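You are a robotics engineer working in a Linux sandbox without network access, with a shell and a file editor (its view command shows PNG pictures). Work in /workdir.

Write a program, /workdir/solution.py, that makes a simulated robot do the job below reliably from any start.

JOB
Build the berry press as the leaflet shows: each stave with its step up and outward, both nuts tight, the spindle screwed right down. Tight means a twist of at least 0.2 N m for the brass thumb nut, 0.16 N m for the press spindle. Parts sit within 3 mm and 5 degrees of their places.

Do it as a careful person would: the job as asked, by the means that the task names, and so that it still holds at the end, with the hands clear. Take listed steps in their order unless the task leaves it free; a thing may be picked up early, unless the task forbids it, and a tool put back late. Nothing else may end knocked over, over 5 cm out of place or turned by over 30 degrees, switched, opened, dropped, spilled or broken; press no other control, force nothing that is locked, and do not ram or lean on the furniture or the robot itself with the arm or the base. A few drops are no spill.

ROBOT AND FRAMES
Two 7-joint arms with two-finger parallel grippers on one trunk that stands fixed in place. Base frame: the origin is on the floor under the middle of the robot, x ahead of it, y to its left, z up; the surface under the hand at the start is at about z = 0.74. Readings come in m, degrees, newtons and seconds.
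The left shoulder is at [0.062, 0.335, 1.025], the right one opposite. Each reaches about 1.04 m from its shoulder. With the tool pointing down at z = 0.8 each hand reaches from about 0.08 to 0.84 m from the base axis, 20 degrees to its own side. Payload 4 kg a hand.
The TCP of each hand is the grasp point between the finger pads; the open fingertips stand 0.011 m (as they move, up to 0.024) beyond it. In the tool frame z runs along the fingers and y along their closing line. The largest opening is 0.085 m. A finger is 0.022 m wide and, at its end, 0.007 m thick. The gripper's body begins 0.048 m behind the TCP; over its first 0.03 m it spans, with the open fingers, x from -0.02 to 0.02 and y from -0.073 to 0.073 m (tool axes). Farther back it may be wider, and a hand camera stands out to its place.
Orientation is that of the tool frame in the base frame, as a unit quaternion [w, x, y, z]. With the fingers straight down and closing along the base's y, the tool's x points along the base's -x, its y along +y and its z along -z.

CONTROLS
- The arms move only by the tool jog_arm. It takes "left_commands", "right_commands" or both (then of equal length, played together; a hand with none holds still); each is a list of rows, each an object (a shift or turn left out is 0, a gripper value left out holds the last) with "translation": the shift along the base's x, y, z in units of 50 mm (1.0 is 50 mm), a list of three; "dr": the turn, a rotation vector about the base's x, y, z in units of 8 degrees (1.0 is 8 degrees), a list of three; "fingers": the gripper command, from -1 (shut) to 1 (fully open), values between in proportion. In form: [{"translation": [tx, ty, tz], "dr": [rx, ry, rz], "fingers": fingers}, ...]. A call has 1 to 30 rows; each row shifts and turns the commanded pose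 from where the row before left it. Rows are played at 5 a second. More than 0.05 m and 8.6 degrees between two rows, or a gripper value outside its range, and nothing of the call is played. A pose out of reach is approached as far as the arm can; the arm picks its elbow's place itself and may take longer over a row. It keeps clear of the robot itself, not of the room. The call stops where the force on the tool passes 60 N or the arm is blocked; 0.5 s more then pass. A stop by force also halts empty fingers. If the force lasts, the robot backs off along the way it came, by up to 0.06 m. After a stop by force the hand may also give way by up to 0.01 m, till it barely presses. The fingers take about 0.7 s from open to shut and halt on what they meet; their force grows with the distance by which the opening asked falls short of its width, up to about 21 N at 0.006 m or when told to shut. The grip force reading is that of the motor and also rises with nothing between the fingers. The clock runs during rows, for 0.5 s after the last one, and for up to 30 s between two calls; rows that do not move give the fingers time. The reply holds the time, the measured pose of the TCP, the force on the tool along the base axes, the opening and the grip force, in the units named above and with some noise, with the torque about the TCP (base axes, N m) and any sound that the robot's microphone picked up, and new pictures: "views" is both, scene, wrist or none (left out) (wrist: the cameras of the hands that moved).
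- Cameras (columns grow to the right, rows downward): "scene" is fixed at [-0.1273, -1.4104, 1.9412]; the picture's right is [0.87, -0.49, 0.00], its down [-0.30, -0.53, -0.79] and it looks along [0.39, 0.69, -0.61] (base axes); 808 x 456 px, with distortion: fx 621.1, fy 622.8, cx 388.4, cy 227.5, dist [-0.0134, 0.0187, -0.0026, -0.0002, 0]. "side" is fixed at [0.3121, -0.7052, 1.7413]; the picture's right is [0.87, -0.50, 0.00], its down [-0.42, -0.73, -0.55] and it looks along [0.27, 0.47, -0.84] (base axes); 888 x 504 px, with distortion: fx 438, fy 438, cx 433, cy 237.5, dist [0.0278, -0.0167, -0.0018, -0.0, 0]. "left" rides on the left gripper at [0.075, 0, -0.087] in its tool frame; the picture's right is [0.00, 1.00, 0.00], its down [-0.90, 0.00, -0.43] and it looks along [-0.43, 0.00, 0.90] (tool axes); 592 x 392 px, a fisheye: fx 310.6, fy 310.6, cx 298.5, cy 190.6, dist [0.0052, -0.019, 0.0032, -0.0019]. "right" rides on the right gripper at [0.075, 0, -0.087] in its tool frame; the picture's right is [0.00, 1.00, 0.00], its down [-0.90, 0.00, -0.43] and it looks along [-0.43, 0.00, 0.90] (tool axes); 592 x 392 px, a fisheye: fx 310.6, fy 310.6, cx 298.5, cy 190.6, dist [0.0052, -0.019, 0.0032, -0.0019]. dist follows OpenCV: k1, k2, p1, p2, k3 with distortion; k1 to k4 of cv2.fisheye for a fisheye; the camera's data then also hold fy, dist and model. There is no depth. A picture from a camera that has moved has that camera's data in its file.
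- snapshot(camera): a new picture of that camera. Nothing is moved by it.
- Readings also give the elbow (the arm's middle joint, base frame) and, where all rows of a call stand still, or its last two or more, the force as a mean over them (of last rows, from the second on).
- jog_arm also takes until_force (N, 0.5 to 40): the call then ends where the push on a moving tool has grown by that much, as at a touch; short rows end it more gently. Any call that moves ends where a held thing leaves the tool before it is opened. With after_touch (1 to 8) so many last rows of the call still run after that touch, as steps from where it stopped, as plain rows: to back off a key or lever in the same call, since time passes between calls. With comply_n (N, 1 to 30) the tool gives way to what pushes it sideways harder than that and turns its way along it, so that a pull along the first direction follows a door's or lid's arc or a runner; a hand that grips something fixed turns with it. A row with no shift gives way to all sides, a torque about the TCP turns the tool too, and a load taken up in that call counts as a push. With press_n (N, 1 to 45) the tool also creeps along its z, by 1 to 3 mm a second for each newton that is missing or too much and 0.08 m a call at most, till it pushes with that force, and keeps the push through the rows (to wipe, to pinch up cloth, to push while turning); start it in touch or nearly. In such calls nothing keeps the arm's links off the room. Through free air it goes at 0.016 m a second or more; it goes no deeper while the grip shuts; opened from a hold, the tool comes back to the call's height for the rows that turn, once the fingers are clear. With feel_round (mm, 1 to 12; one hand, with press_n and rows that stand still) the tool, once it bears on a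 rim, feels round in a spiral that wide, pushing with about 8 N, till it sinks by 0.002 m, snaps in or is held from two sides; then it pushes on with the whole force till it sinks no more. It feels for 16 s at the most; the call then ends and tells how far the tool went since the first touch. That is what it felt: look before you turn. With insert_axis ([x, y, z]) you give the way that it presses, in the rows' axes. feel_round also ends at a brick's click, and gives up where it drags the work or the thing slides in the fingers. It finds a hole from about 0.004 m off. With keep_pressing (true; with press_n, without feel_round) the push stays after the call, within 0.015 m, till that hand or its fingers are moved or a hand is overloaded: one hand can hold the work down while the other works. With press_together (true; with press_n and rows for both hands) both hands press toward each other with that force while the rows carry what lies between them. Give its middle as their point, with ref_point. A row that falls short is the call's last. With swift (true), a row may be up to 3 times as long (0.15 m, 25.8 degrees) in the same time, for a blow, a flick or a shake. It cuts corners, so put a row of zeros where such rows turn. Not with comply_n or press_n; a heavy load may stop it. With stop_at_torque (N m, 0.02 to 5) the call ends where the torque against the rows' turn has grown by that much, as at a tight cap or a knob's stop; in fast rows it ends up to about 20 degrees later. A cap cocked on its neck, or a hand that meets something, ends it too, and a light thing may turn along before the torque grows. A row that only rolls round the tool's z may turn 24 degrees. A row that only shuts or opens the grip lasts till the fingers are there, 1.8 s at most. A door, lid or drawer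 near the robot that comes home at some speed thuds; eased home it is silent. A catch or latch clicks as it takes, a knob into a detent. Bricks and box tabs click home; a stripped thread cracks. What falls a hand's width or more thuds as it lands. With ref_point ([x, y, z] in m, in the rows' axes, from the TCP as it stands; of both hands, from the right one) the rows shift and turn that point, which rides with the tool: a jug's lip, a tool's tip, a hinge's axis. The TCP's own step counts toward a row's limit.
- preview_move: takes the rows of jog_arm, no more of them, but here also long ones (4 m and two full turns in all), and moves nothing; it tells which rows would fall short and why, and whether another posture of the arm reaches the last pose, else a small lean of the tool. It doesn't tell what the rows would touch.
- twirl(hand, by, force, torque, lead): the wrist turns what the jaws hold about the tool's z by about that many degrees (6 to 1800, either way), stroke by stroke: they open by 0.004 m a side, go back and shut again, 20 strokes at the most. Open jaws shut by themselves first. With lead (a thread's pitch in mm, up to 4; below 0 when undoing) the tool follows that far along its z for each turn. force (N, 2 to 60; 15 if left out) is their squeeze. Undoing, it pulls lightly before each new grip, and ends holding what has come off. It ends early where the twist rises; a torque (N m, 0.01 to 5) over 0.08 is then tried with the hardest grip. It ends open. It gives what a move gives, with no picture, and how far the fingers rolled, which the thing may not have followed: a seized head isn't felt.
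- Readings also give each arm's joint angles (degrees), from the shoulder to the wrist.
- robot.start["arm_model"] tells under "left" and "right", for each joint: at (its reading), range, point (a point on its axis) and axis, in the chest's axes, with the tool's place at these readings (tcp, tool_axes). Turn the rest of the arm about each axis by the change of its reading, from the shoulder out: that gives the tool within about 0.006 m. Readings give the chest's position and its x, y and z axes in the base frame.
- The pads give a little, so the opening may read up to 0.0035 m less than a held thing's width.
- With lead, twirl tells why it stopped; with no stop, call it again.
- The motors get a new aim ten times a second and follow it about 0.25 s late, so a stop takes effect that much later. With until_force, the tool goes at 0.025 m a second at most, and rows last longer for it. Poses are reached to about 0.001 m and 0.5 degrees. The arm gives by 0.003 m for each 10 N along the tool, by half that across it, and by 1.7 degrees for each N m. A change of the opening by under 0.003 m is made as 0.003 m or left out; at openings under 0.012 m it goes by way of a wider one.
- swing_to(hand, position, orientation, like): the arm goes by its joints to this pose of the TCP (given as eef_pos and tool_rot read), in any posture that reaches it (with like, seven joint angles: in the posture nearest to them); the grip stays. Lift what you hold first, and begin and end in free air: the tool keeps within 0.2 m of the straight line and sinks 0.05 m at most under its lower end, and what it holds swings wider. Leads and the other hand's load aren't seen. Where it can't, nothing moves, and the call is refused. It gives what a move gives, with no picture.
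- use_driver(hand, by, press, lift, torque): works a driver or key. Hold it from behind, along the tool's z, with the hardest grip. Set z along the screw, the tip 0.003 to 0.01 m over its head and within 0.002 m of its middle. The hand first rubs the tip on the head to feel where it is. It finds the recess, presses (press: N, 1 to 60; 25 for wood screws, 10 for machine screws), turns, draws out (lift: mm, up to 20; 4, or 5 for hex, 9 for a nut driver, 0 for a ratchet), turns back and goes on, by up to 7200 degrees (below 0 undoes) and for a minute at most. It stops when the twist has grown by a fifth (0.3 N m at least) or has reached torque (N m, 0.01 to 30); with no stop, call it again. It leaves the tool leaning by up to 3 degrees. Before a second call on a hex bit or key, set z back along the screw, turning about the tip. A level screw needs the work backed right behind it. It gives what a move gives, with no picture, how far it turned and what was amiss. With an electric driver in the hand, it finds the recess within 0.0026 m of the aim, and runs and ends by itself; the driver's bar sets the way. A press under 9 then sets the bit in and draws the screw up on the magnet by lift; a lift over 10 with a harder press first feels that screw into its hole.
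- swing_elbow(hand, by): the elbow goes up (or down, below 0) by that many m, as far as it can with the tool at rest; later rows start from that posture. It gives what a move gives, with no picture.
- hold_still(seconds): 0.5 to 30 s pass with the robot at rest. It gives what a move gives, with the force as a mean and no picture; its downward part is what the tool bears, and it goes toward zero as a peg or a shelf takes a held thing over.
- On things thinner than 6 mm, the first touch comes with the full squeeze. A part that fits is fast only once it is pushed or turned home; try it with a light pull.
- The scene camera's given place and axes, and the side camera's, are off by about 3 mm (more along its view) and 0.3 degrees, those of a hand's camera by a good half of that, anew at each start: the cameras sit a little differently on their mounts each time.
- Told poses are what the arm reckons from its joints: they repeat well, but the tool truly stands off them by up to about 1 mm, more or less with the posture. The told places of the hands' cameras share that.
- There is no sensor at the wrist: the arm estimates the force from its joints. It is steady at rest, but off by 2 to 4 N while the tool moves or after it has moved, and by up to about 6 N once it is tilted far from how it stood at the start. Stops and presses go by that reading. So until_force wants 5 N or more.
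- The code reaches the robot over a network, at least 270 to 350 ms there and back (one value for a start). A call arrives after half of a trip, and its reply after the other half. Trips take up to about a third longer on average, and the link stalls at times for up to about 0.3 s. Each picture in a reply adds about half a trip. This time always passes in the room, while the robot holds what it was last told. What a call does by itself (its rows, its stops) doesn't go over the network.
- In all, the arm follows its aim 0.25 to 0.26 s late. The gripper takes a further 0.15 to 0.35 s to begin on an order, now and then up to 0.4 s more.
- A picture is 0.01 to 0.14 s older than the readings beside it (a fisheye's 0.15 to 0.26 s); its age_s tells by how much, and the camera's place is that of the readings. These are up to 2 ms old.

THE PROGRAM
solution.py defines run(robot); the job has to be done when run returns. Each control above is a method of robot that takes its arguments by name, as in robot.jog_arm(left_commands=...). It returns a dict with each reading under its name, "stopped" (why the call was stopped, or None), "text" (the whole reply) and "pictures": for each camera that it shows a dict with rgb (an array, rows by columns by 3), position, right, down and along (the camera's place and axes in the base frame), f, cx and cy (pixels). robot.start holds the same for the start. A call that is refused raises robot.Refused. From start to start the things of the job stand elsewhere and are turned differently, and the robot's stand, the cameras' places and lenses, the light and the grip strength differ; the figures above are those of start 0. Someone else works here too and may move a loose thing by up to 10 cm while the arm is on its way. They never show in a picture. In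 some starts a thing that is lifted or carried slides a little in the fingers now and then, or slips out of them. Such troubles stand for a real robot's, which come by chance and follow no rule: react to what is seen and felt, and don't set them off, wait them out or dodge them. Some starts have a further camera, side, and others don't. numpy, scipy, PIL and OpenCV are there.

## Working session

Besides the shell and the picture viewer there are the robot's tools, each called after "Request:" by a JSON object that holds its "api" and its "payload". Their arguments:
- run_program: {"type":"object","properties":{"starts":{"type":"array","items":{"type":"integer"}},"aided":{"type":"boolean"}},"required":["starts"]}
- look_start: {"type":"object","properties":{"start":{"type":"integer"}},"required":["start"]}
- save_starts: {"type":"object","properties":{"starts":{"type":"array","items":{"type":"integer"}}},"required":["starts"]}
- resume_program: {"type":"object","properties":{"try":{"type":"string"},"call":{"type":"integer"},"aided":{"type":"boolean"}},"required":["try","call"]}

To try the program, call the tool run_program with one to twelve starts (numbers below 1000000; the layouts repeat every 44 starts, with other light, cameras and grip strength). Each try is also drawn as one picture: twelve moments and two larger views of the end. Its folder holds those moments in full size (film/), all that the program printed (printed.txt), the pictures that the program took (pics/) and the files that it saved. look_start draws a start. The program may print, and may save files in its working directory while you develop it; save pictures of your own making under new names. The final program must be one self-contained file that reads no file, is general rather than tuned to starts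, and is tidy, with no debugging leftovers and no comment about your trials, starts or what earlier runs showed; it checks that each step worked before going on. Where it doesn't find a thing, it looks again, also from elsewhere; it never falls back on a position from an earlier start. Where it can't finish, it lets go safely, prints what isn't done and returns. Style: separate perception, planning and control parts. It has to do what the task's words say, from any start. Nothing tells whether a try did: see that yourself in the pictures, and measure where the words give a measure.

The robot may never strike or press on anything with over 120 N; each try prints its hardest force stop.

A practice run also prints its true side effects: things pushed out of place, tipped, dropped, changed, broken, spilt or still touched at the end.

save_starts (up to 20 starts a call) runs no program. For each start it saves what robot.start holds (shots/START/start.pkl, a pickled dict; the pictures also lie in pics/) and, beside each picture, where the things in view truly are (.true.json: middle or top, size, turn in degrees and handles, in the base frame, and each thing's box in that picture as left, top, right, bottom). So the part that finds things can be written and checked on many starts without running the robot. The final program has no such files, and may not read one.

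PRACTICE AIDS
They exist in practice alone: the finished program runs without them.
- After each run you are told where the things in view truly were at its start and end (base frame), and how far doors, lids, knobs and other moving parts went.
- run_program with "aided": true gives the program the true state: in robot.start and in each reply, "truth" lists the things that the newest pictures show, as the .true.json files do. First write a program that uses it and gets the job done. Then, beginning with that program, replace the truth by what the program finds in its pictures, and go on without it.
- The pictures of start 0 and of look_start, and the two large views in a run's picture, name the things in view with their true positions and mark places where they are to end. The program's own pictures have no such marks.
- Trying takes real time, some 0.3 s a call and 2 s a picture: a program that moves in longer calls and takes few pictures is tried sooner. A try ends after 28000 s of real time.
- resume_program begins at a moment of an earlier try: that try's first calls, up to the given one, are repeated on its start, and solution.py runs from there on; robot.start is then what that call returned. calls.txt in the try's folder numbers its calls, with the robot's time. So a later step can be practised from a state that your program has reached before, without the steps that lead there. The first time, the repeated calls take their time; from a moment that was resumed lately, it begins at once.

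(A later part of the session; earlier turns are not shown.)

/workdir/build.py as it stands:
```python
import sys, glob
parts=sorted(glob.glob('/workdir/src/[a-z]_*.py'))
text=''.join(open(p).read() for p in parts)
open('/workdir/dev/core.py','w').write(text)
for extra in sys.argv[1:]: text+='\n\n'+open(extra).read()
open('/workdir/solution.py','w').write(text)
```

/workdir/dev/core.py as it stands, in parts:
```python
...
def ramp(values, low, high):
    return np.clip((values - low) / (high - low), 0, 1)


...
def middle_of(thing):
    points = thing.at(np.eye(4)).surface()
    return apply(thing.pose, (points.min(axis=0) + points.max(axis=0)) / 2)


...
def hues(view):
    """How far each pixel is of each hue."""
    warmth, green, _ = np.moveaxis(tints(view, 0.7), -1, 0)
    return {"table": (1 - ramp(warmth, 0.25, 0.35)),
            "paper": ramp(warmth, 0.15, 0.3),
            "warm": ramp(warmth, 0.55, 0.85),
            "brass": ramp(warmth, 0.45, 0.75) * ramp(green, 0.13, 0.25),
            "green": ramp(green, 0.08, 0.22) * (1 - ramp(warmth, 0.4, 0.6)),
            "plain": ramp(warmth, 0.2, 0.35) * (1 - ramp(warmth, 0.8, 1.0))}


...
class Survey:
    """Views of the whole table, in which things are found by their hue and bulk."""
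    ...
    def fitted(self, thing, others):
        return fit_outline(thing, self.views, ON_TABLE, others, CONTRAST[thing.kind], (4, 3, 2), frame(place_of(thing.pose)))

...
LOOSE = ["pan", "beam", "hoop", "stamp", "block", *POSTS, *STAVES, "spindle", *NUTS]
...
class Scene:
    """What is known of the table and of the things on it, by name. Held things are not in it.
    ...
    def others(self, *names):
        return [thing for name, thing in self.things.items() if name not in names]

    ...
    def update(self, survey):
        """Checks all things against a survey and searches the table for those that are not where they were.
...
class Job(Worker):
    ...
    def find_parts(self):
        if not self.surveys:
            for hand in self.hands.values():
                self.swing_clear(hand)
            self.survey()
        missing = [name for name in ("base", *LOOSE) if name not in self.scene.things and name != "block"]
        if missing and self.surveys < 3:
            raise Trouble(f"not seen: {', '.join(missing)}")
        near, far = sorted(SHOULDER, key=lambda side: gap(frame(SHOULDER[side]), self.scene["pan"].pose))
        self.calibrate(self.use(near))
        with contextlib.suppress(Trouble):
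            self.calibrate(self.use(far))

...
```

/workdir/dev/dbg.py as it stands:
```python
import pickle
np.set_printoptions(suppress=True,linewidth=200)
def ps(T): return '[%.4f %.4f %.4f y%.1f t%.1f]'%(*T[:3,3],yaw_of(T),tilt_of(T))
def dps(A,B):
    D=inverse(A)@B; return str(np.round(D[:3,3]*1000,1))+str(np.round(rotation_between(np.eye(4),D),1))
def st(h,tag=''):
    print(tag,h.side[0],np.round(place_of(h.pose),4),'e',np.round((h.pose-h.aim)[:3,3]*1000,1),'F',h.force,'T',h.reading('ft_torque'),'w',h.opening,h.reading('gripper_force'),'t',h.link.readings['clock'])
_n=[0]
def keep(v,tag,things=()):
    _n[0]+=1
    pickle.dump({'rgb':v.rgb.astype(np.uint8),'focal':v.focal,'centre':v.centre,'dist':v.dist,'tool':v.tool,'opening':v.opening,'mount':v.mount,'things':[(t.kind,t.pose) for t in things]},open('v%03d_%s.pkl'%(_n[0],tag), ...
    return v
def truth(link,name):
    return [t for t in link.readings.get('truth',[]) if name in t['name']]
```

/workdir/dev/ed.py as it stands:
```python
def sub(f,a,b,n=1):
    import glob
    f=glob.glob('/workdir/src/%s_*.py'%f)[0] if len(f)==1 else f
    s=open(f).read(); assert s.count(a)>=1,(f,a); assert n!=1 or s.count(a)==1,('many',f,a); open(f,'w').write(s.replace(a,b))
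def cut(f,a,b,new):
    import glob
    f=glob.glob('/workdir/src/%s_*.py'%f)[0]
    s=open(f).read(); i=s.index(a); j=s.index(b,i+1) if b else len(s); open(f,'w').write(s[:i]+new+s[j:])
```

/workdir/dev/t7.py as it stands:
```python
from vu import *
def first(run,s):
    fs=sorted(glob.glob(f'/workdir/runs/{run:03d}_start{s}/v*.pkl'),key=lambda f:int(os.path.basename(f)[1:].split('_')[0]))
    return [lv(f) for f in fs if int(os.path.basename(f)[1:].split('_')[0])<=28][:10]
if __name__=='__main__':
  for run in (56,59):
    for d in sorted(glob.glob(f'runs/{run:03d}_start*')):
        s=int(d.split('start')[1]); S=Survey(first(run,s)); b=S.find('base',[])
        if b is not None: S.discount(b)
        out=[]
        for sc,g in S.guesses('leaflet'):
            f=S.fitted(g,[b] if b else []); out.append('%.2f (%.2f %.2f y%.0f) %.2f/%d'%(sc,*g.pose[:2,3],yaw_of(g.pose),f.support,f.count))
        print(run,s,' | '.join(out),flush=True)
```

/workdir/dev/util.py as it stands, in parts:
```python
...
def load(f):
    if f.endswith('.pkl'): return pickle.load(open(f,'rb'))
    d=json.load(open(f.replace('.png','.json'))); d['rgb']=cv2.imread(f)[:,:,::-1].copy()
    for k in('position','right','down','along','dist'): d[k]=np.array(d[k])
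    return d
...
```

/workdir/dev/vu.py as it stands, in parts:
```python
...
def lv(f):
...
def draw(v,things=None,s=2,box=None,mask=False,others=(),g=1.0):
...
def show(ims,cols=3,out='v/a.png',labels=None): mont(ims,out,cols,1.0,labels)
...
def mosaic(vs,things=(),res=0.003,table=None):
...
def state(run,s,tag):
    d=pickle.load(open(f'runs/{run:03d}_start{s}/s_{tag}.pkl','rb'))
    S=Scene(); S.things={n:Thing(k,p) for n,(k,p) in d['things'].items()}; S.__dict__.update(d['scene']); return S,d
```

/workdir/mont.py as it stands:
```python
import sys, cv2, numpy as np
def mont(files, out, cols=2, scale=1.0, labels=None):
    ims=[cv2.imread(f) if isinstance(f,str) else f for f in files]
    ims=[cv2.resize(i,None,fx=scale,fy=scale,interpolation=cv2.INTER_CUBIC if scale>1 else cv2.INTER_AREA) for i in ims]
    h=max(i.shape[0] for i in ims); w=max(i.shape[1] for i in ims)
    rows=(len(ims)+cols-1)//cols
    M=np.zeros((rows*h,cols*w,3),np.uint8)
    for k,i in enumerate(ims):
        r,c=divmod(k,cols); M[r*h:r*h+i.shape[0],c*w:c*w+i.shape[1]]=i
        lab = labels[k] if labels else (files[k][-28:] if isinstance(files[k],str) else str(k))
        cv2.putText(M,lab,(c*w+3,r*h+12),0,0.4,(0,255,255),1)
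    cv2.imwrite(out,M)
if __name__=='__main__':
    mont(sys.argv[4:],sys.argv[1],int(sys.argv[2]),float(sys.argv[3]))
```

View /workdir/v/a.png

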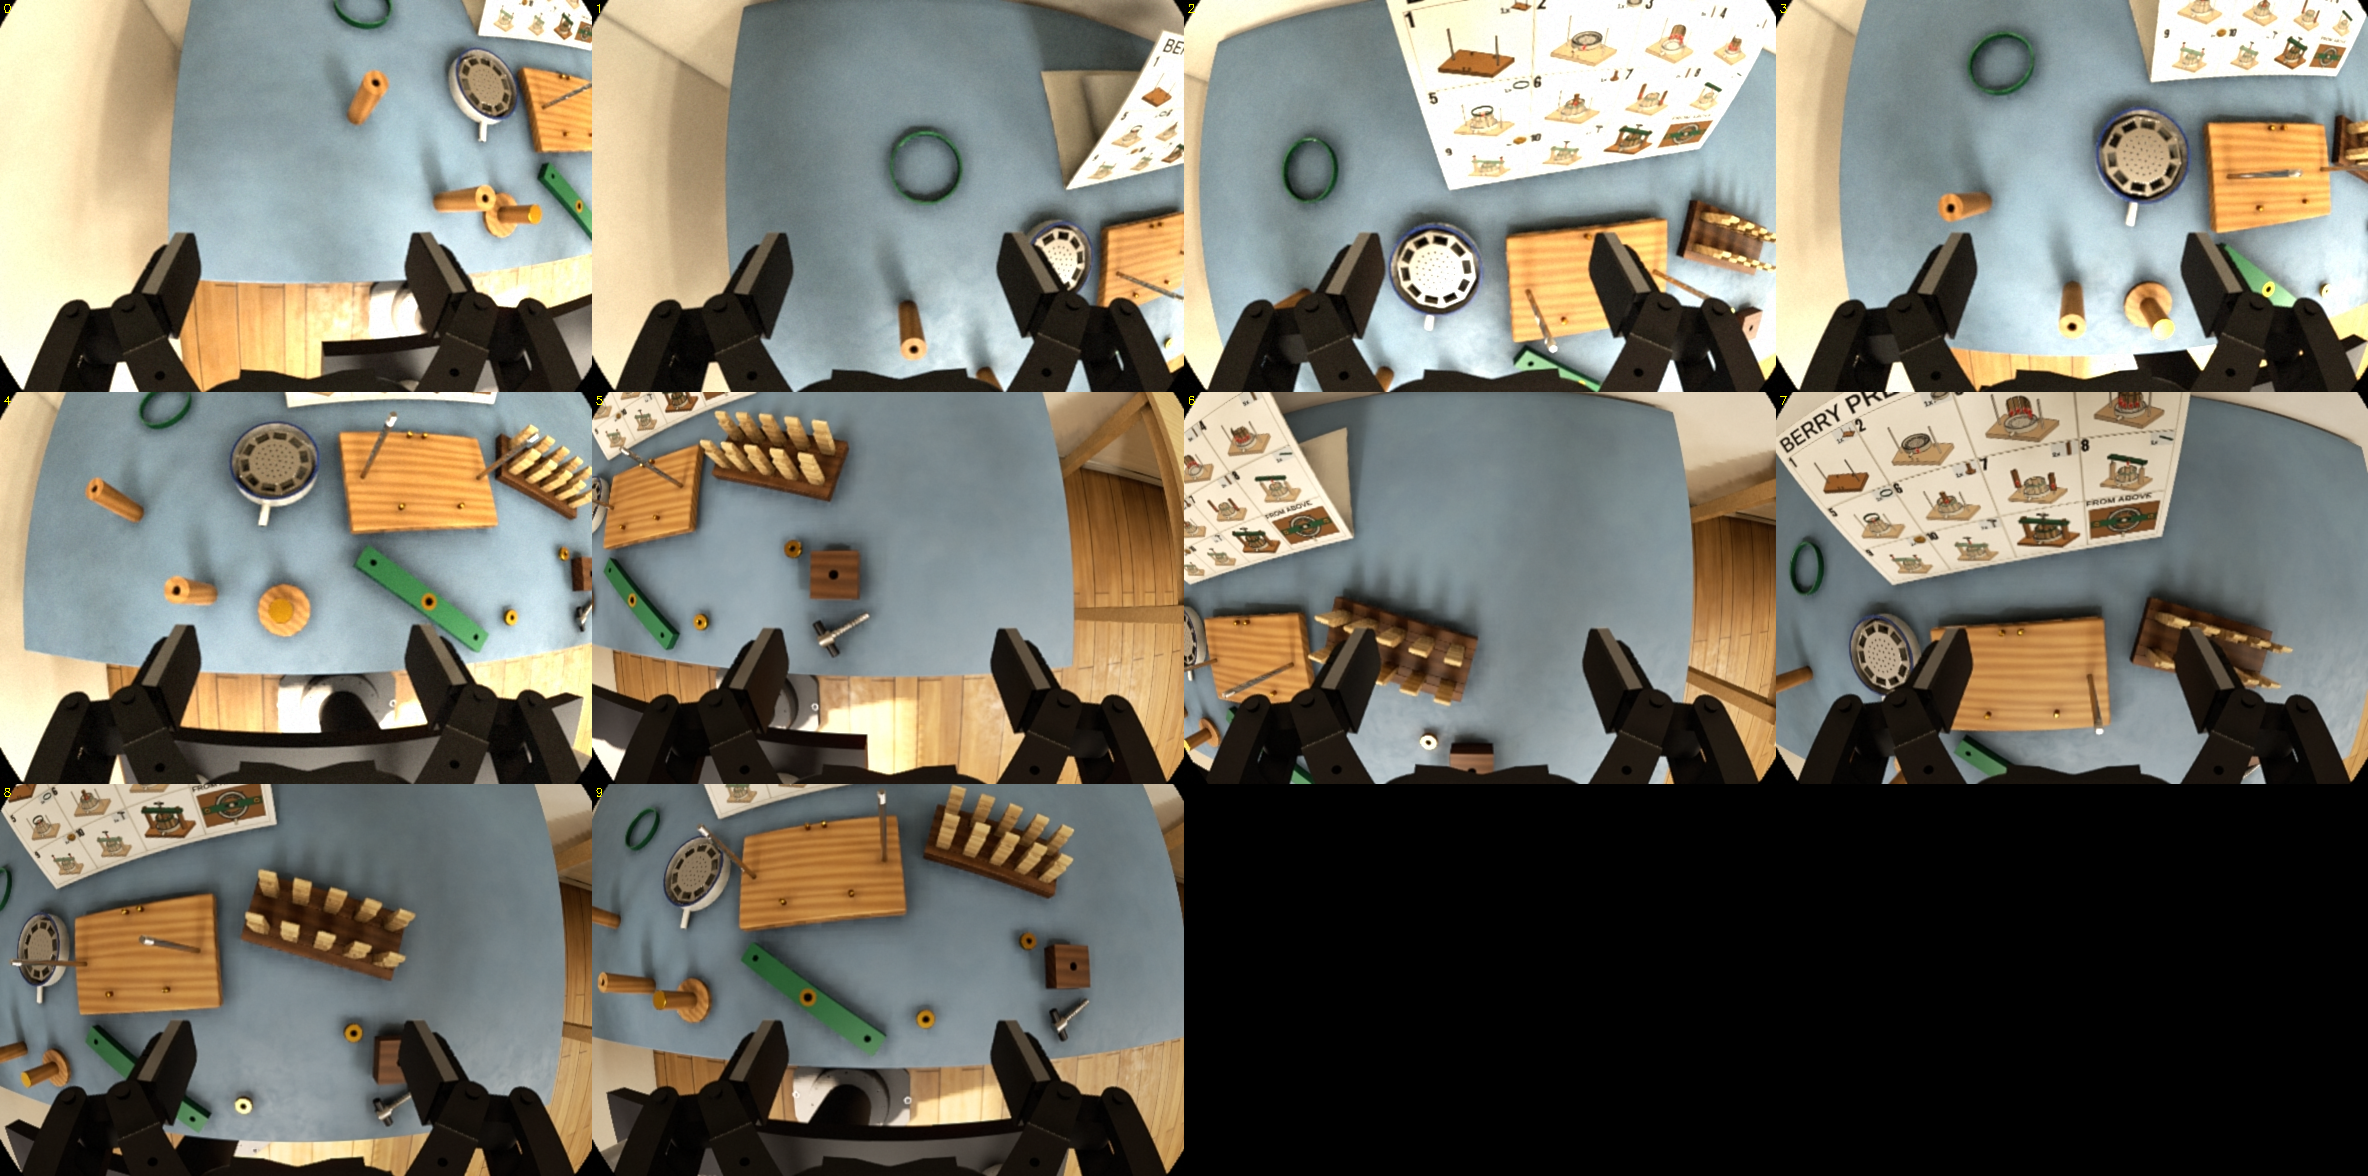

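```bash
cd /workdir/dev; cat > /tmp/e1.py <<'EOF'
from ed import *
sub('d','''"paper": ramp(warmth, 0.15, 0.3),''','''"paper": np.maximum(ramp(warmth, 0.15, 0.3), ramp(view.rgb.min(axis=2), 215, 240)),''')
sub('h','''for name in ("base", *LOOSE) if name not''','''for name in ("base", "leaflet", *LOOSE) if name not''')
EOF
PYTHONPATH=$PYTHONPATH:. python3 /tmp/e1.py; cd ..; python3 build.py; cd dev; python3 t7.py | cut -c1-80; cat det.py
```

```text
56 10 0.89 (0.88 -0.04 y14) 0.76/926 | 0.83 (0.88 -0.06 y14) 0.65/899 | 0.80 (0.
56 11 0.96 (0.85 -0.01 y2) 0.67/1029 | 0.88 (0.85 -0.04 y2) 0.54/1006 | 0.87 (0.
56 12 0.96 (0.83 -0.06 y-7) 0.69/1093 | 0.88 (0.84 -0.03 y-7) 0.56/1081 | 0.87 (
56 15 0.88 (0.85 -0.03 y2) 0.93/1068 | 0.82 (0.85 -0.05 y2) 0.57/1057 | 0.82 (0.
56 20 0.96 (0.85 -0.01 y-4) 0.90/1030 | 0.89 (0.85 0.02 y-4) 0.61/1021 | 0.88 (0
56 22 0.97 (0.92 -0.16 y-1) 0.65/628 | 0.88 (0.92 -0.13 y-1) 0.41/626 | 0.87 (0.
56 27 0.96 (0.87 -0.10 y14) 0.61/940 | 0.89 (0.88 -0.13 y14) 0.36/892 | 0.88 (0.
56 30 0.95 (0.85 -0.16 y8) 0.85/964 | 0.88 (0.85 -0.19 y8) 0.63/921 | 0.86 (0.84
56 4 0.96 (0.73 -0.21 y2) 0.89/1572 | 0.90 (0.74 -0.24 y2) 0.55/1530 | 0.88 (0.7
56 6 0.96 (0.73 -0.08 y-1) 0.73/1704 | 0.87 (0.73 -0.06 y-1) 0.45/1722 | 0.87 (0
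56 7 0.94 (0.89 0.06 y-4) 0.65/794 | 0.88 (0.90 0.08 y-7) 0.43/795 | 0.87 (0.89 
56 8 0.95 (0.82 -0.06 y2) 0.56/1178 | 0.86 (0.82 -0.03 y2) 0.35/1185 | 0.85 (0.8
59 1 0.96 (0.74 -0.10 y8) 0.50/1605 | 0.88 (0.73 -0.08 y8) 0.36/1642 | 0.88 (0.7
59 13 0.97 (0.81 0.03 y-16) 0.75/1168 | 0.88 (0.82 0.06 y-19) 0.62/1128 | 0.87 (
59 14 0.89 (0.76 -0.01 y-1) 0.57/1494 | 0.82 (0.76 -0.04 y2) 0.42/1492 | 0.82 (0
59 16 0.95 (0.74 -0.04 y11) 0.46/1600 | 0.88 (0.75 -0.07 y11) 0.33/1559 | 0.87 (
59 17 0.95 (0.78 -0.17 y-4) 0.52/1266 | 0.88 (0.78 -0.20 y-4) 0.35/1264 | 0.87 (
59 18 0.97 (0.81 0.03 y-7) 0.51/1246 | 0.88 (0.81 0.06 y-7) 0.41/1228 | 0.88 (0.
59 19 0.97 (0.85 0.04 y14) 0.79/1043 | 0.88 (0.85 0.01 y14) 0.66/1013 | 0.87 (0.
59 2 0.98 (0.74 -0.10 y-4) 0.55/1652 | 0.90 (0.74 -0.07 y-4) 0.34/1644 | 0.88 (0
59 21 0.94 (0.73 -0.17 y-4) 0.82/1640 | 0.87 (0.74 -0.14 y-4) 0.55/1658 | 0.86 (
59 3 0.96 (0.86 0.02 y-1) 0.83/961 | 0.89 (0.86 0.04 y-1) 0.65/949 | 0.86 (0.86 
59 5 0.93 (0.70 0.07 y-4) 0.66/1938 | 0.86 (0.69 0.04 y-4) 0.44/1925 | 0.83 (0.7
59 9 0.96 (0.79 -0.10 y-13) 0.73/1352 | 0.89 (0.79 -0.08 y-16) 0.37/1329 | 0.88 
from vu import *
import time
TR=pickle.load(open('dev/truth.pkl','rb')); NM={'base':'press base','pan':'juice pan','hoop':'green hoop','stamp':'press stamp','post':'press post','stave':'basket stave'}
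def err(s,t):
    if t.kind not in NM: return ''
    c=apply(t.pose,(0.016 if t.kind=='pan' else 0,0,0))[:2]; x=min([x for x in TR[s] if x['name']==NM[t.kind]],key=lambda x:np.linalg.norm(c-x['centre'][:2]))
    return '(%.0f%s)'%(1000*np.linalg.norm(c-x['centre'][:2]),',%.0f'%wrap(yaw_of(t.pose)-x['yaw']+90) if t.kind in('base','pan','stave') else '')
ims=[]; ALL={}
for s in [int(a) for a in sys.argv[1:]] or STARTS:
    t=time.time(); vs=survey(s); S=Survey(vs); out=[]; th=[]
    for kind in ('base','leaflet','rack','pan','beam','hoop','stamp','block','post','post','spindle','nut','nut'):
        S.log=[]; x=S.find(kind,th); out.append('%s %s%s'%(kind[:3],' '.join(S.log[:2]).replace('0.','.'),err(s,x) if x else 'NONE'))
        if x is None: continue
        new=[x]+([Thing('stave',x.pose@sl) for sl in RACK_SLOTS] if kind=='rack' else [])
        if kind=='rack': out.append(err(s,new[1]))
        for n in new: S.discount(n); th.append(n)
    print(s,' '.join(out),'%.0fs'%(time.time()-t)); ims.append(mosaic(vs,th,table=S.table)); ALL[s]=([(t.kind,t.pose) for t in th],S.table)
if not sys.argv[1:]: pickle.dump(ALL,open('dev/scenes.pkl','wb'))
show(ims[-12:],3)
```

```bash
cd /workdir/dev; cat > det2.py <<'EOF'
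from t7 import *
import time
ALL=pickle.load(open('dev/scenes.pkl','rb')); ims=[]
for run in [int(a) for a in sys.argv[1:]]:
    for d in sorted(glob.glob(f'runs/{run:03d}_start*')):
        s=int(d.split('start')[1]); vs=first(run,s); Sv=Survey(vs); S=Scene(); S.update(Sv)
        miss=[n for n in ('base','leaflet',*LOOSE) if n not in S.things]
        sup=' '.join('%s%.2f'%(n[:3],Sv.fitted(t,S.others(n)).support) for n,t in S.things.items() if 'stave' not in n).replace('0.','.')
        print(run,s,miss,sup,flush=True); ims.append(mosaic(vs,S.others(),0.004)); ALL[s]=([(t.kind,t.pose) for t in S.others()],S.table)
pickle.dump(ALL,open('dev/scenes.pkl','wb'))
show(ims,4)
EOF
python3 det2.py 56 59
```

```text
56 10 [] bas.37 lea.76 rac.52 pan.63 bea.58 hoo.59 sta.61 blo.60 pos.67 pos.69 spi.89 nut.75 nut.65
56 11 [] bas.52 lea.68 rac.71 pan.72 bea.76 hoo.62 sta.66 blo.81 pos.87 pos.74 spi.92 nut.79 nut.76
56 12 [] bas.52 lea.70 rac.67 pan.67 bea.66 hoo.71 sta.78 blo.78 pos.74 pos.74 spi.82 nut.65 nut.60
56 15 [] bas.47 lea.93 rac.86 pan.67 bea.77 hoo.57 sta.70 blo.73 pos.72 pos.66 spi.91 nut.56 nut.57
56 20 [] bas.53 lea.93 rac.73 pan.64 bea.84 hoo.60 sta.73 blo.79 pos.68 pos.67 spi.86 nut.62 nut.52
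56 22 [] bas.49 lea.64 rac.60 pan.71 bea.73 hoo.72 sta.68 blo.57 pos.79 pos.74 spi.78 nut.72 nut.71
56 27 [] bas.53 lea.60 rac.68 pan.53 bea.73 hoo.61 sta.81 blo.75 pos.73 pos.69 spi1.15 nut.66 nut.68
56 30 [] bas.58 lea.85 rac.77 pan.65 bea.91 hoo.51 sta.75 blo.85 pos.77 pos.74 spi.95 nut.66 nut.67
56 4 [] bas.50 lea.89 rac.76 pan.64 bea.79 hoo.54 sta.79 blo.61 pos.71 pos.60 spi1.03 nut.73 nut.66
56 6 [] bas.46 lea.72 rac.64 pan.58 bea.73 hoo.56 sta.77 blo.54 pos.66 pos.67 spi.75 nut.53 nut.52
56 7 [] bas.41 lea.60 rac.72 pan.72 bea.74 hoo.67 sta.61 blo.75 pos.85 pos.77 spi.84 nut.55 nut.61
56 8 [] bas.51 lea.57 rac.72 pan.67 bea.85 hoo.48 sta.65 blo.63 pos.72 pos.68 spi.80 nut.78 nut.71
59 1 [] bas.50 lea.44 rac.77 pan.64 bea.91 hoo.74 sta.69 blo.78 pos.75 pos.68 spi.81 nut.73 nut.73
59 13 [] bas.61 lea.75 rac.74 pan.77 bea.88 hoo.61 sta.80 blo.75 pos.86 pos.69 spi.77 nut.67 nut.69
59 14 [] bas.58 lea.54 rac.74 pan.62 bea.76 hoo.64 sta.78 blo.83 pos.84 pos.72 spi.79 nut.67 nut.74
59 16 [] bas.39 lea.54 rac.55 pan.62 bea.60 hoo.71 sta.67 blo.67 pos.81 pos.74 spi.82 nut.69 nut.53
59 17 [] bas.46 lea.55 rac.66 pan.67 bea.82 hoo.77 sta.60 blo.62 pos.76 pos.66 spi.84 nut.69 nut.63
59 18 [] bas.47 lea.51 rac.57 pan.58 bea.62 hoo.66 sta.55 blo.48 pos.67 pos.68 spi.94 nut.62 nut.63
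59 19 [] bas.45 lea.79 rac.68 pan.59 bea.59 hoo.67 sta.73 blo.78 pos.81 pos.76 spi.80 nut.72 nut.71
59 2 [] bas.41 lea.60 rac.52 pan.64 bea.56 hoo.51 sta.58 blo.65 pos.79 pos.77 spi.81 nut.66 nut.60
Still running in the background as job /tmp/bash_jobs.1000/020306f39c86 (pid 10143).
```

View /workdir/v/a.png

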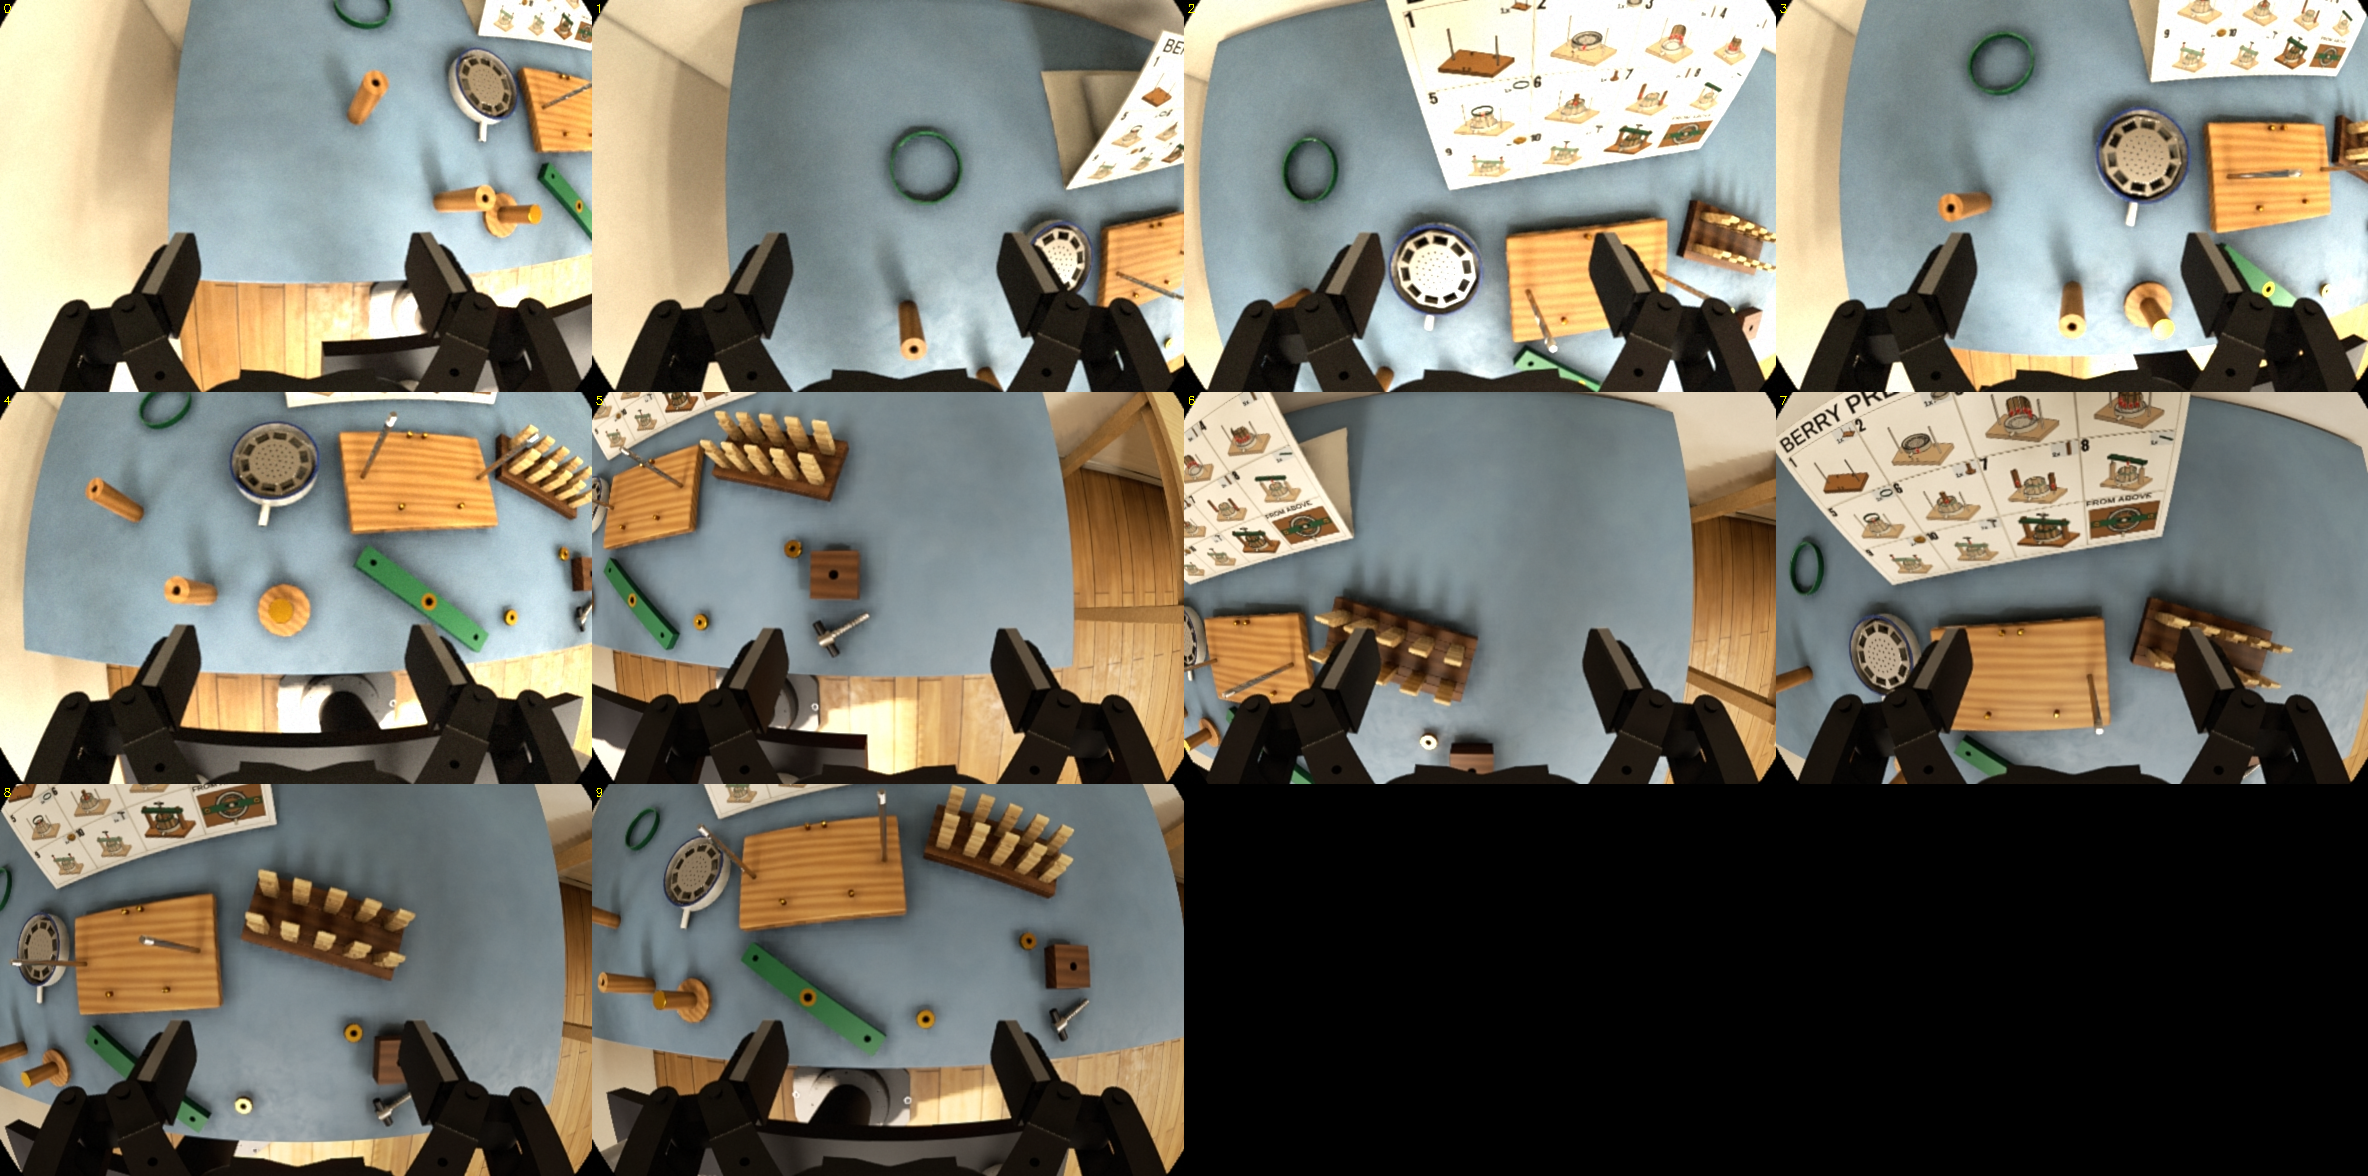

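```bash
cd /workdir; for s in 2 3 18; do echo "## $s"; grep -E "hunt|DROP|TROUBLE|plan_move|== step|saved r|STOP" runs/059_start$s/log.txt | grep -v "TRUTH\|== step [0-9] \|twirl the twist" | sed 's/< .*//; s/clock.*//' | cut -c1-140 | awk '!/== step/ || 1' | head -${N:-46}; done
```

```text
## 2
[52] plan_move beam [0.4155 0.0205 0.7400 y68.2 t0.0] -> right [0.4940 -0.5010 0.7400 y0.0 t0.0]
[63] DROP beam [0.4589 -0.2894 0.8763 y28.2 t0.3] None
[65] TROUBLE the right hand dropped it (harness) 
[92] hunt beam 10 [0.4662 -0.2808 0.7708 y35.3 t93.6] mid [ 0.46  -0.272  0.77 ] 21s
[101] hunt beam 13 [0.4665 -0.2807 0.7700 y35.2 t93.5] mid [ 0.46  -0.272  0.769] 43s
[101] hunt stave 10 [0.5714 -0.2224 0.7602 y-172.9 t37.6] mid [ 0.599 -0.213  0.798] 68s
[110] hunt stave 13 [0.5709 -0.2234 0.7615 y-175.8 t38.7] mid [ 0.599 -0.214  0.799] 69s
[111] saved r2 
[229] DROP stave 5 [0.5791 -0.3473 0.7656 y-178.1 t0.4] None
[231] TROUBLE the right hand dropped it (harness) 
[259] hunt stave 10 [0.5797 -0.3470 0.7446 y-175.3 t0.2] mid [ 0.58  -0.347  0.792] 81s
[268] hunt stave 13 [0.5786 -0.3481 0.7428 y-175.7 t0.1] mid [ 0.579 -0.348  0.79 ] 87s
[269] saved r3 
[278] DROP stave 5 [0.5786 -0.3472 0.8129 y-174.7 t0.2] None
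[280] TROUBLE the right hand dropped it (harness) 
[307] hunt stave 10 [0.5386 -0.3704 0.7460 y97.4 t90.0] mid [ 0.532 -0.323  0.746] 118s
[316] hunt stave 13 [0.5237 -0.2762 0.7422 y-174.8 t90.6] mid [ 0.53  -0.323  0.742] 88s
[316] hunt stave 10 NONE 90s
[326] hunt stave 13 [0.6228 -0.2213 0.7455 y-165.6 t7.2] mid [ 0.629 -0.221  0.793] 75s
[336] hunt stave 16 [0.6328 -0.2210 0.8394 y-159.8 t173.2] mid [ 0.627 -0.222  0.792] 44s
[337] saved r4 
[337] TROUBLE no hand can move the stave 
[364] hunt stave 10 [0.5388 -0.3706 0.7460 y97.7 t90.0] mid [ 0.532 -0.324  0.746] 49s
[373] hunt stave 13 [0.5237 -0.2761 0.7418 y-173.8 t90.3] mid [ 0.53  -0.323  0.742] 65s
[374] saved r5 
[374] TROUBLE no hand can move the stave 
[401] hunt stave 10 [0.5403 -0.3698 0.7458 y10.1 t89.4] mid [ 0.534 -0.323  0.746] 53s
[410] hunt stave 13 [0.5241 -0.2762 0.7426 y-172.6 t90.0] mid [ 0.53  -0.323  0.743] 44s
[411] saved r6 
[411] TROUBLE no hand can move the stave 
[439] hunt stave 10 [0.5262 -0.2758 0.7460 y-82.4 t90.0] mid [ 0.532 -0.323  0.746] 33s
[448] hunt stave 13 [0.5389 -0.3701 0.7460 y97.8 t90.0] mid [ 0.532 -0.323  0.746] 46s
[449] saved r7 
[449] plan_move stave [0.5389 -0.3701 0.7460 y97.8 t90.0] -> right [0.4511 -0.2042 0.7460 y-150.0 t90.0]
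[459] TROUBLE the fingers met something on the way to the stave 5 
[485] hunt stave 10 [0.5390 -0.3701 0.7460 y97.6 t90.0] mid [ 0.533 -0.323  0.746] 26s
[494] hunt stave 13 [0.5240 -0.2765 0.7423 y-174.8 t90.5] mid [ 0.53  -0.324  0.742] 24s
[495] saved r8 
[495] TROUBLE no hand can move the stave 
[523] hunt stave 10 [0.5255 -0.2759 0.7569 y49.2 t97.0] mid [ 0.533 -0.322  0.751] 31s
[532] hunt stave 13 [0.5243 -0.2792 0.7427 y179.8 t91.9] mid [ 0.53  -0.326  0.741] 25s
[533] saved r9 
[533] TROUBLE no hand can move the stave 
[533] TROUBLE it failed 8 times 
## 3
[52] plan_move beam [0.4784 -0.0422 0.7400 y59.1 t0.0] -> right [0.5360 -0.5430 0.7400 y0.0 t0.0]
[62] DROP beam [0.4779 -0.0457 0.7700 y59.0 t0.1] None
[64] TROUBLE the right hand dropped it (harness) 
[90] hunt beam 10 [0.4778 -0.0445 0.7379 y-121.1 t5.1] mid [ 0.479 -0.045  0.749] 22s
[99] hunt beam 13 [0.4770 -0.0463 0.7383 y-121.2 t0.2] mid [ 0.477 -0.046  0.749] 32s
[100] saved r2 
[106] plan_move stamp [0.4560 0.1493 0.7400 y5.7 t0.0] -> left [0.4520 0.2340 0.7400 y30.0 t0.0]
[123] plan_move post [0.5646 0.1698 0.7400 y3.2 t0.0] -> left [0.5780 0.2970 0.7400 y0.0 t0.0]
[139] plan_move beam [0.4770 -0.0463 0.7383 y-121.2 t0.2] -> right [0.5360 -0.5430 0.7400 y180.0 t0.0]
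[393] == step 10 the stave in slot 10
[417] == step 11 the stave in slot 1
[438] == step 12 the stave in slot 2
[459] == step 13 the stave in slot 3
[459] plan_move stave [0.7710 -0.2655 0.7450 y149.4 t0.0] -> right [0.5780 -0.2490 0.7400 y-150.0 t0.0]
[500] == step 14 the hoop
[531] == step 15 the stamp
[558] == step 16 post 1
[585] == step 17 post 2
[610] == step 18 the beam
[645] == step 19 starting nut 1
[671] DROP nut 1 [0.4797 -0.0974 0.9345 y-0.5 t0.6] None
[673] TROUBLE the right hand dropped it (harness) 
[700] hunt nut 10 [0.4814 -0.1080 0.9403 y-48.3 t132.7] mid [ 0.481 -0.102  0.935] 36s
[709] hunt nut 13 [0.4729 -0.0918 0.9277 y-131.5 t73.0] mid [ 0.478 -0.097  0.93 ] 39s
[710] saved r3 
[710] == step 19 starting nut 1
[710] plan_move nut [0.4729 -0.0918 0.9277 y-131.5 t73.0] -> right [0.4730 -0.2070 0.7400 y90.0 t0.0]
[736] hunt nut 3 [0.4765 -0.2131 0.7597 y-68.0 t145.3] mid [ 0.475 -0.209  0.753] 13s
[736] plan_move nut [0.4765 -0.2131 0.7597 y-68.0 t145.3] -> right [0.4810 -0.2070 0.7530 y180.0 t90.0]
[754] TROUBLE there is no free way for the hand 
[760] hunt nut 2 [0.4786 -0.2010 0.7560 y58.2 t180.0] mid [ 0.479 -0.201  0.748] 15s
[760] TROUBLE no hand can move the nut 
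[787] hunt nut 10 [0.4789 -0.2009 0.7560 y-105.1 t180.0] mid [ 0.479 -0.201  0.748] 9s
[796] hunt nut 13 [0.4784 -0.2008 0.7560 y71.7 t180.0] mid [ 0.478 -0.201  0.748] 22s
[797] saved r4 
[797] == step 19 starting nut 1
[797] TROUBLE no hand can move the nut 
[823] hunt nut 10 [0.4797 -0.2012 0.7560 y-85.0 t180.0] mid [ 0.48  -0.201  0.748] 18s
[832] hunt nut 13 [0.4786 -0.2013 0.7560 y27.3 t180.0] mid [ 0.479 -0.201  0.748] 13s
[833] saved r5 
[833] == step 19 starting nut 1
[833] TROUBLE no hand can move the nut 
[860] hunt nut 10 [0.4790 -0.2016 0.7560 y-165.0 t180.0] mid [ 0.479 -0.202  0.748] 6s
[869] hunt nut 13 [0.4785 -0.2012 0.7560 y96.0 t180.0] mid [ 0.478 -0.201  0.748] 14s
[870] saved r6 
[870] == step 19 starting nut 1
## 18
[52] plan_move beam [0.4416 -0.0293 0.7400 y98.9 t0.0] -> left [0.4730 0.4650 0.7400 y-150.0 t0.0]
[229] STOP jog_arm stopped in row 19 (right hand): the held thing left the tool; the commanded pose is now the measured one
[229] TROUBLE the right hand stopped in row 19 (right hand): the held thing left the tool; the commanded pose is now the measured one 
[255] hunt stave 10 [0.5398 -0.1779 0.7400 y117.2 t0.0] mid [ 0.54  -0.178  0.788] 29s
[264] hunt stave 13 [0.5399 -0.1783 0.7400 y115.3 t0.0] mid [ 0.54  -0.178  0.788] 66s
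[265] saved r2 
[319] == step 10 the stave in slot 10
[341] == step 11 the stave in slot 1
[353] DROP stave 8 [0.5545 -0.1411 0.7946 y-176.4 t0.2] None
[355] TROUBLE the right hand dropped it (harness) 
[383] hunt stave 10 [0.5663 -0.1572 0.7400 y-171.4 t0.0] mid [ 0.566 -0.157  0.788] 38s
[392] hunt stave 13 [0.5657 -0.1573 0.7400 y-175.4 t0.0] mid [ 0.566 -0.157  0.788] 53s
[393] saved r3 
[393] == step 11 the stave in slot 1
[417] == step 12 the stave in slot 2
[438] == step 13 the stave in slot 3
[445] DROP stave 10 [0.6852 -0.3940 0.7657 y-167.7 t0.4] None
[447] TROUBLE the right hand dropped it (harness) 
[474] hunt stave 10 [0.6875 -0.3948 0.7456 y-166.9 t0.8] mid [ 0.687 -0.395  0.793] 33s
[483] hunt stave 13 [0.6855 -0.3959 0.8390 y12.8 t179.7] mid [ 0.686 -0.396  0.791] 86s
[484] saved r4 
[484] == step 13 the stave in slot 3
[484] plan_move stave [0.6855 -0.3959 0.8390 y12.8 t179.7] -> right [0.5178 -0.6051 0.7500 y30.0 t90.0]
[508] hunt stave 3 [0.4707 -0.5247 0.7500 y-149.8 t90.0] mid [ 0.495 -0.566  0.75 ] 19s
[508] plan_move stave [0.4707 -0.5247 0.7500 y-149.8 t90.0] -> right [0.5150 -0.5850 0.7400 y150.0 t0.0]
[531] hunt stave 3 [0.5150 -0.5849 0.7400 y152.3 t0.0] mid [ 0.515 -0.585  0.788] 21s
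[553] == step 14 the hoop
[584] == step 15 the stamp
[610] == step 16 post 1
[636] == step 17 post 2
[660] == step 18 the beam
[690] == step 19 starting nut 1
[721] == step 20 tightening nut 1
[751] == step 21 starting nut 2
[776] TROUBLE the right hand falls short of its aim 
[804] hunt nut 10 [0.4651 0.0841 0.9403 y-88.6 t156.5] mid [0.466 0.081 0.933] 16s
[814] hunt nut 13 [0.4699 0.0716 0.9370 y134.1 t124.1] mid [0.468 0.078 0.933] 22s
[815] saved r5 
[815] == step 21 starting nut 2
[815] plan_move nut [0.4699 0.0716 0.9370 y134.1 t124.1] -> left [0.4799 0.1880 0.7530 y-93.4 t90.0]
[818] TROUBLE the nut 1 is not seen where it was 
[845] hunt nut 10 NONE 22s
[854] hunt nut 13 NONE 14s
[855] saved r6 
[855] == step 21 starting nut 2
[855] TROUBLE the nut 1 has not been found 
```

```bash
cd /workdir/dev; cat /tmp/bash_jobs.1000/020306f39c86/stdout | tail -4; cat > t8.py <<'EOF'
from vu import *
ims=[]
def vs_between(run,s,a,b):
    fs=sorted(glob.glob(f'/workdir/runs/{run:03d}_start{s}/v*.pkl'),key=lambda f:int(os.path.basename(f)[1:].split('_')[0]))
    return [lv(f) for f in fs if a<=int(os.path.basename(f)[1:].split('_')[0])<=b]
if __name__=='__main__':
    run,s,tag,a,b=int(sys.argv[1]),int(sys.argv[2]),sys.argv[3],int(sys.argv[4]),int(sys.argv[5]); name=sys.argv[6]
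    S,d=state(run,s,tag); t=S[name]; W=int(sys.argv[7]) if len(sys.argv)>7 else 90
    for v in vs_between(run,s,a,b): ims.append(draw(v,[t],200/W,box=(middle_of(t),W),others=S.others(name)))
    show(ims,4,out='v/b.png')
EOF
python3 t8.py 59 2 r5 365 373 "stave 5" 110
```

```text
59 18 [] bas.47 lea.51 rac.57 pan.58 bea.62 hoo.66 sta.55 blo.48 pos.67 pos.68 spi.94 nut.62 nut.63
59 19 [] bas.45 lea.79 rac.68 pan.59 bea.59 hoo.67 sta.73 blo.78 pos.81 pos.76 spi.80 nut.72 nut.71
59 2 [] bas.41 lea.60 rac.52 pan.64 bea.56 hoo.51 sta.58 blo.65 pos.79 pos.77 spi.81 nut.66 nut.60
59 21 [] bas.61 lea.82 rac.79 pan.76 bea.74 hoo.63 sta.84 blo.77 pos.74 pos.75 spi.84 nut.67 nut.62
```

View /workdir/v/b.png

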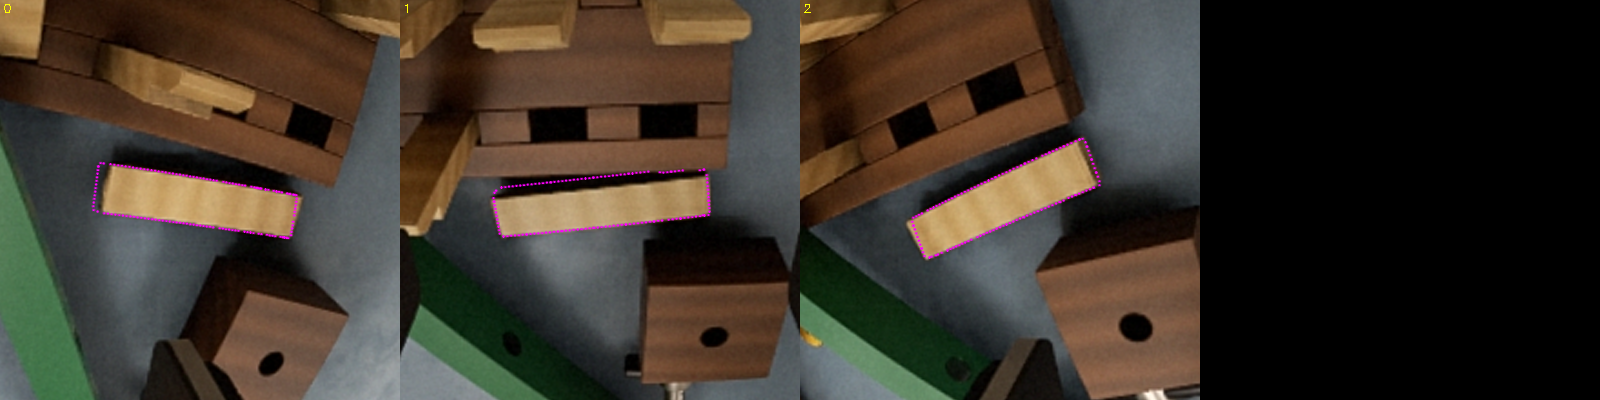

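```bash
cd /workdir; grep -v TRUTH runs/059_start18/log.txt | awk -F'[][]' '$2>=751 && $2<=782' | cut -c1-170; echo; grep -v TRUTH runs/059_start3/log.txt | awk -F'[][]' '$2>=710 && $2<=761' | cut -c1-170;  echo; grep -v TRUTH runs/059_start1/log.txt | awk -F'[][]' '$2>=70 && $2<=81' | cut -c1-170
```

```text
[751] saved 20 clock 1780.9 real 1500
[751] == step 21 starting nut 2
[756] locate base 2 [-0.4 -0.7  0. ][ 0.   0.  -0.1] 0.90 539 <measure
[759] locate nut 1 [-0.3 -2.   0. ][0.  0.  0.5] 1.00 92 <measure
[761] touch [  0.   0. -22.] False went -21.5 [0.4945 -0.2540 0.7663 y0.5 t179.7] [0.1 1.8 0.8]
[761] grip nut 1 right [0.4941 -0.2532 0.7665 y0.5 t180.0] lean0
[762] opening 0.0257
[764] locate_held nut 1 [-0.3 -0.3 -0. ][ 0.  0. -0.] 0.99 68 <measure_load
[766] locate_held nut 1 [0.  0.  0.1][-0. -0.  0.] 0.55 67 <measure_load
[766] locate base 1 [-0.1  1.4  0. ][ 0.   0.  -0.1] 0.91 243 <line_up
[772] touch [ -0.   -0.  -12.5] False went -14.3 [0.4664 0.0795 0.9208 y56.4 t0.3] [-1.4 -1.8 -0.7]
[773] touch [-0.  -0.  -5.8] False went -0.2 [0.4665 0.0800 0.9206 y56.4 t0.4] [-2.3 -3.2  7.7]
[776] TROUBLE the right hand falls short of its aim < persist go start_nut let_go move
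[777] touch [0. 0. 0.] False went 0.0 [0.2408 0.4987 1.0798 y45.0 t179.8] [ 1.9  2.  -0.1]
[778] touch [ 0.  0. 60.] False went 60.4 [0.4661 0.0807 0.9991 y56.4 t179.8] [-1.6  1.  -0.5]

[710] saved r3 clock 1470.4 real 1060
[710] == step 19 starting nut 1
[710] plan_move nut [0.4729 -0.0918 0.9277 y-131.5 t73.0] -> right [0.4730 -0.2070 0.7400 y90.0 t0.0]
[713] locate nut 1 [ 0.6 -0.3 -0.6][-0. -0.  0.] 0.43 125 <measure
[718] touch [-10.6   4.4 -18.8] False went -19.0 [0.4894 -0.1054 0.9440 y121.6 t148.6] [-1.  -0.6 -1.2]
[718] grip nut 1 right [0.4894 -0.1059 0.9448 y121.6 t148.7] lean31
[719] opening 0.0275
[721] locate_held nut 1 [0.5 0.6 0.1][ 0. -0.  0.] 0.40 89 <measure_load
[723] locate_held nut 1 [-0.9 -1.7 -0.6][-0.  0.  0.] 0.43 89 <measure_load
[725] touch [ -0.  -0. -25.] True went -14.1 [0.4736 -0.2073 0.7407 y90.1 t0.2] [ 0.8 -0.2 -0.3]
[736] hunt nut 3 [0.4765 -0.2131 0.7597 y-68.0 t145.3] mid [ 0.475 -0.209  0.753] 13s
[736] plan_move nut [0.4765 -0.2131 0.7597 y-68.0 t145.3] -> right [0.4810 -0.2070 0.7530 y180.0 t90.0]
[739] locate nut 1 [ 0.3  0.7 -0.2][ 1.8 -0.   2.7] 0.43 171 <measure
[744] touch [  1.   -3.8 -21.6] False went -22.2 [0.4713 -0.2006 0.7704 y-70.9 t169.7] [ 1.4  1.  -0.7]
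[744] grip nut 1 right [0.4713 -0.2008 0.7715 y-70.7 t169.6] lean10
[745] opening 0.0249
[747] locate_held nut 1 [ 0.5 -0.6  0.1][0. 0. 0.] 0.41 125 <measure_load
[749] locate_held nut 1 [ 0.2 -0.2  0. ][0. 0. 0.] 0.33 125 <measure_load
[751] touch [ -0.  -0. -25.] True went -15.4 [0.4814 -0.2062 0.7521 y124.9 t89.8] [-0.6  0.7 -1. ]
[754] TROUBLE there is no free way for the hand < track_down look_about look_round travel route
[760] hunt nut 2 [0.4786 -0.2010 0.7560 y58.2 t180.0] mid [ 0.479 -0.201  0.748] 15s
[760] TROUBLE no hand can move the nut < start_nut obtain set_aside plan_move plan_move
[761] touch [0. 0. 0.] False went -0.1 [0.2401 0.4998 1.0798 y45.0 t180.0] [0.3 1.4 0.3]

[71] plan_move nut [0.4474 -0.1423 0.7400 y0.0 t0.0] -> right [0.4520 -0.2070 0.7400 y0.0 t0.0]
[75] locate nut 1 [-0.5 -1.6  0. ][0.  0.  0.6] 0.98 87 <measure
[77] touch [  0.   0. -22.] False went -21.0 [0.4521 -0.1409 0.7673 y30.6 t179.7] [1.1 0.9 1.4]
[77] grip nut 2 right [0.4521 -0.1408 0.7665 y30.6 t180.0] lean0
[80] TROUBLE the fingers did not get hold of the nut 2 < set_aside take close_on close_on close_on
[81] touch [0. 0. 0.] False went 0.1 [0.2401 0.5003 1.0798 y44.9 t179.9] [ 0.4 -1.4 -0.9]
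```

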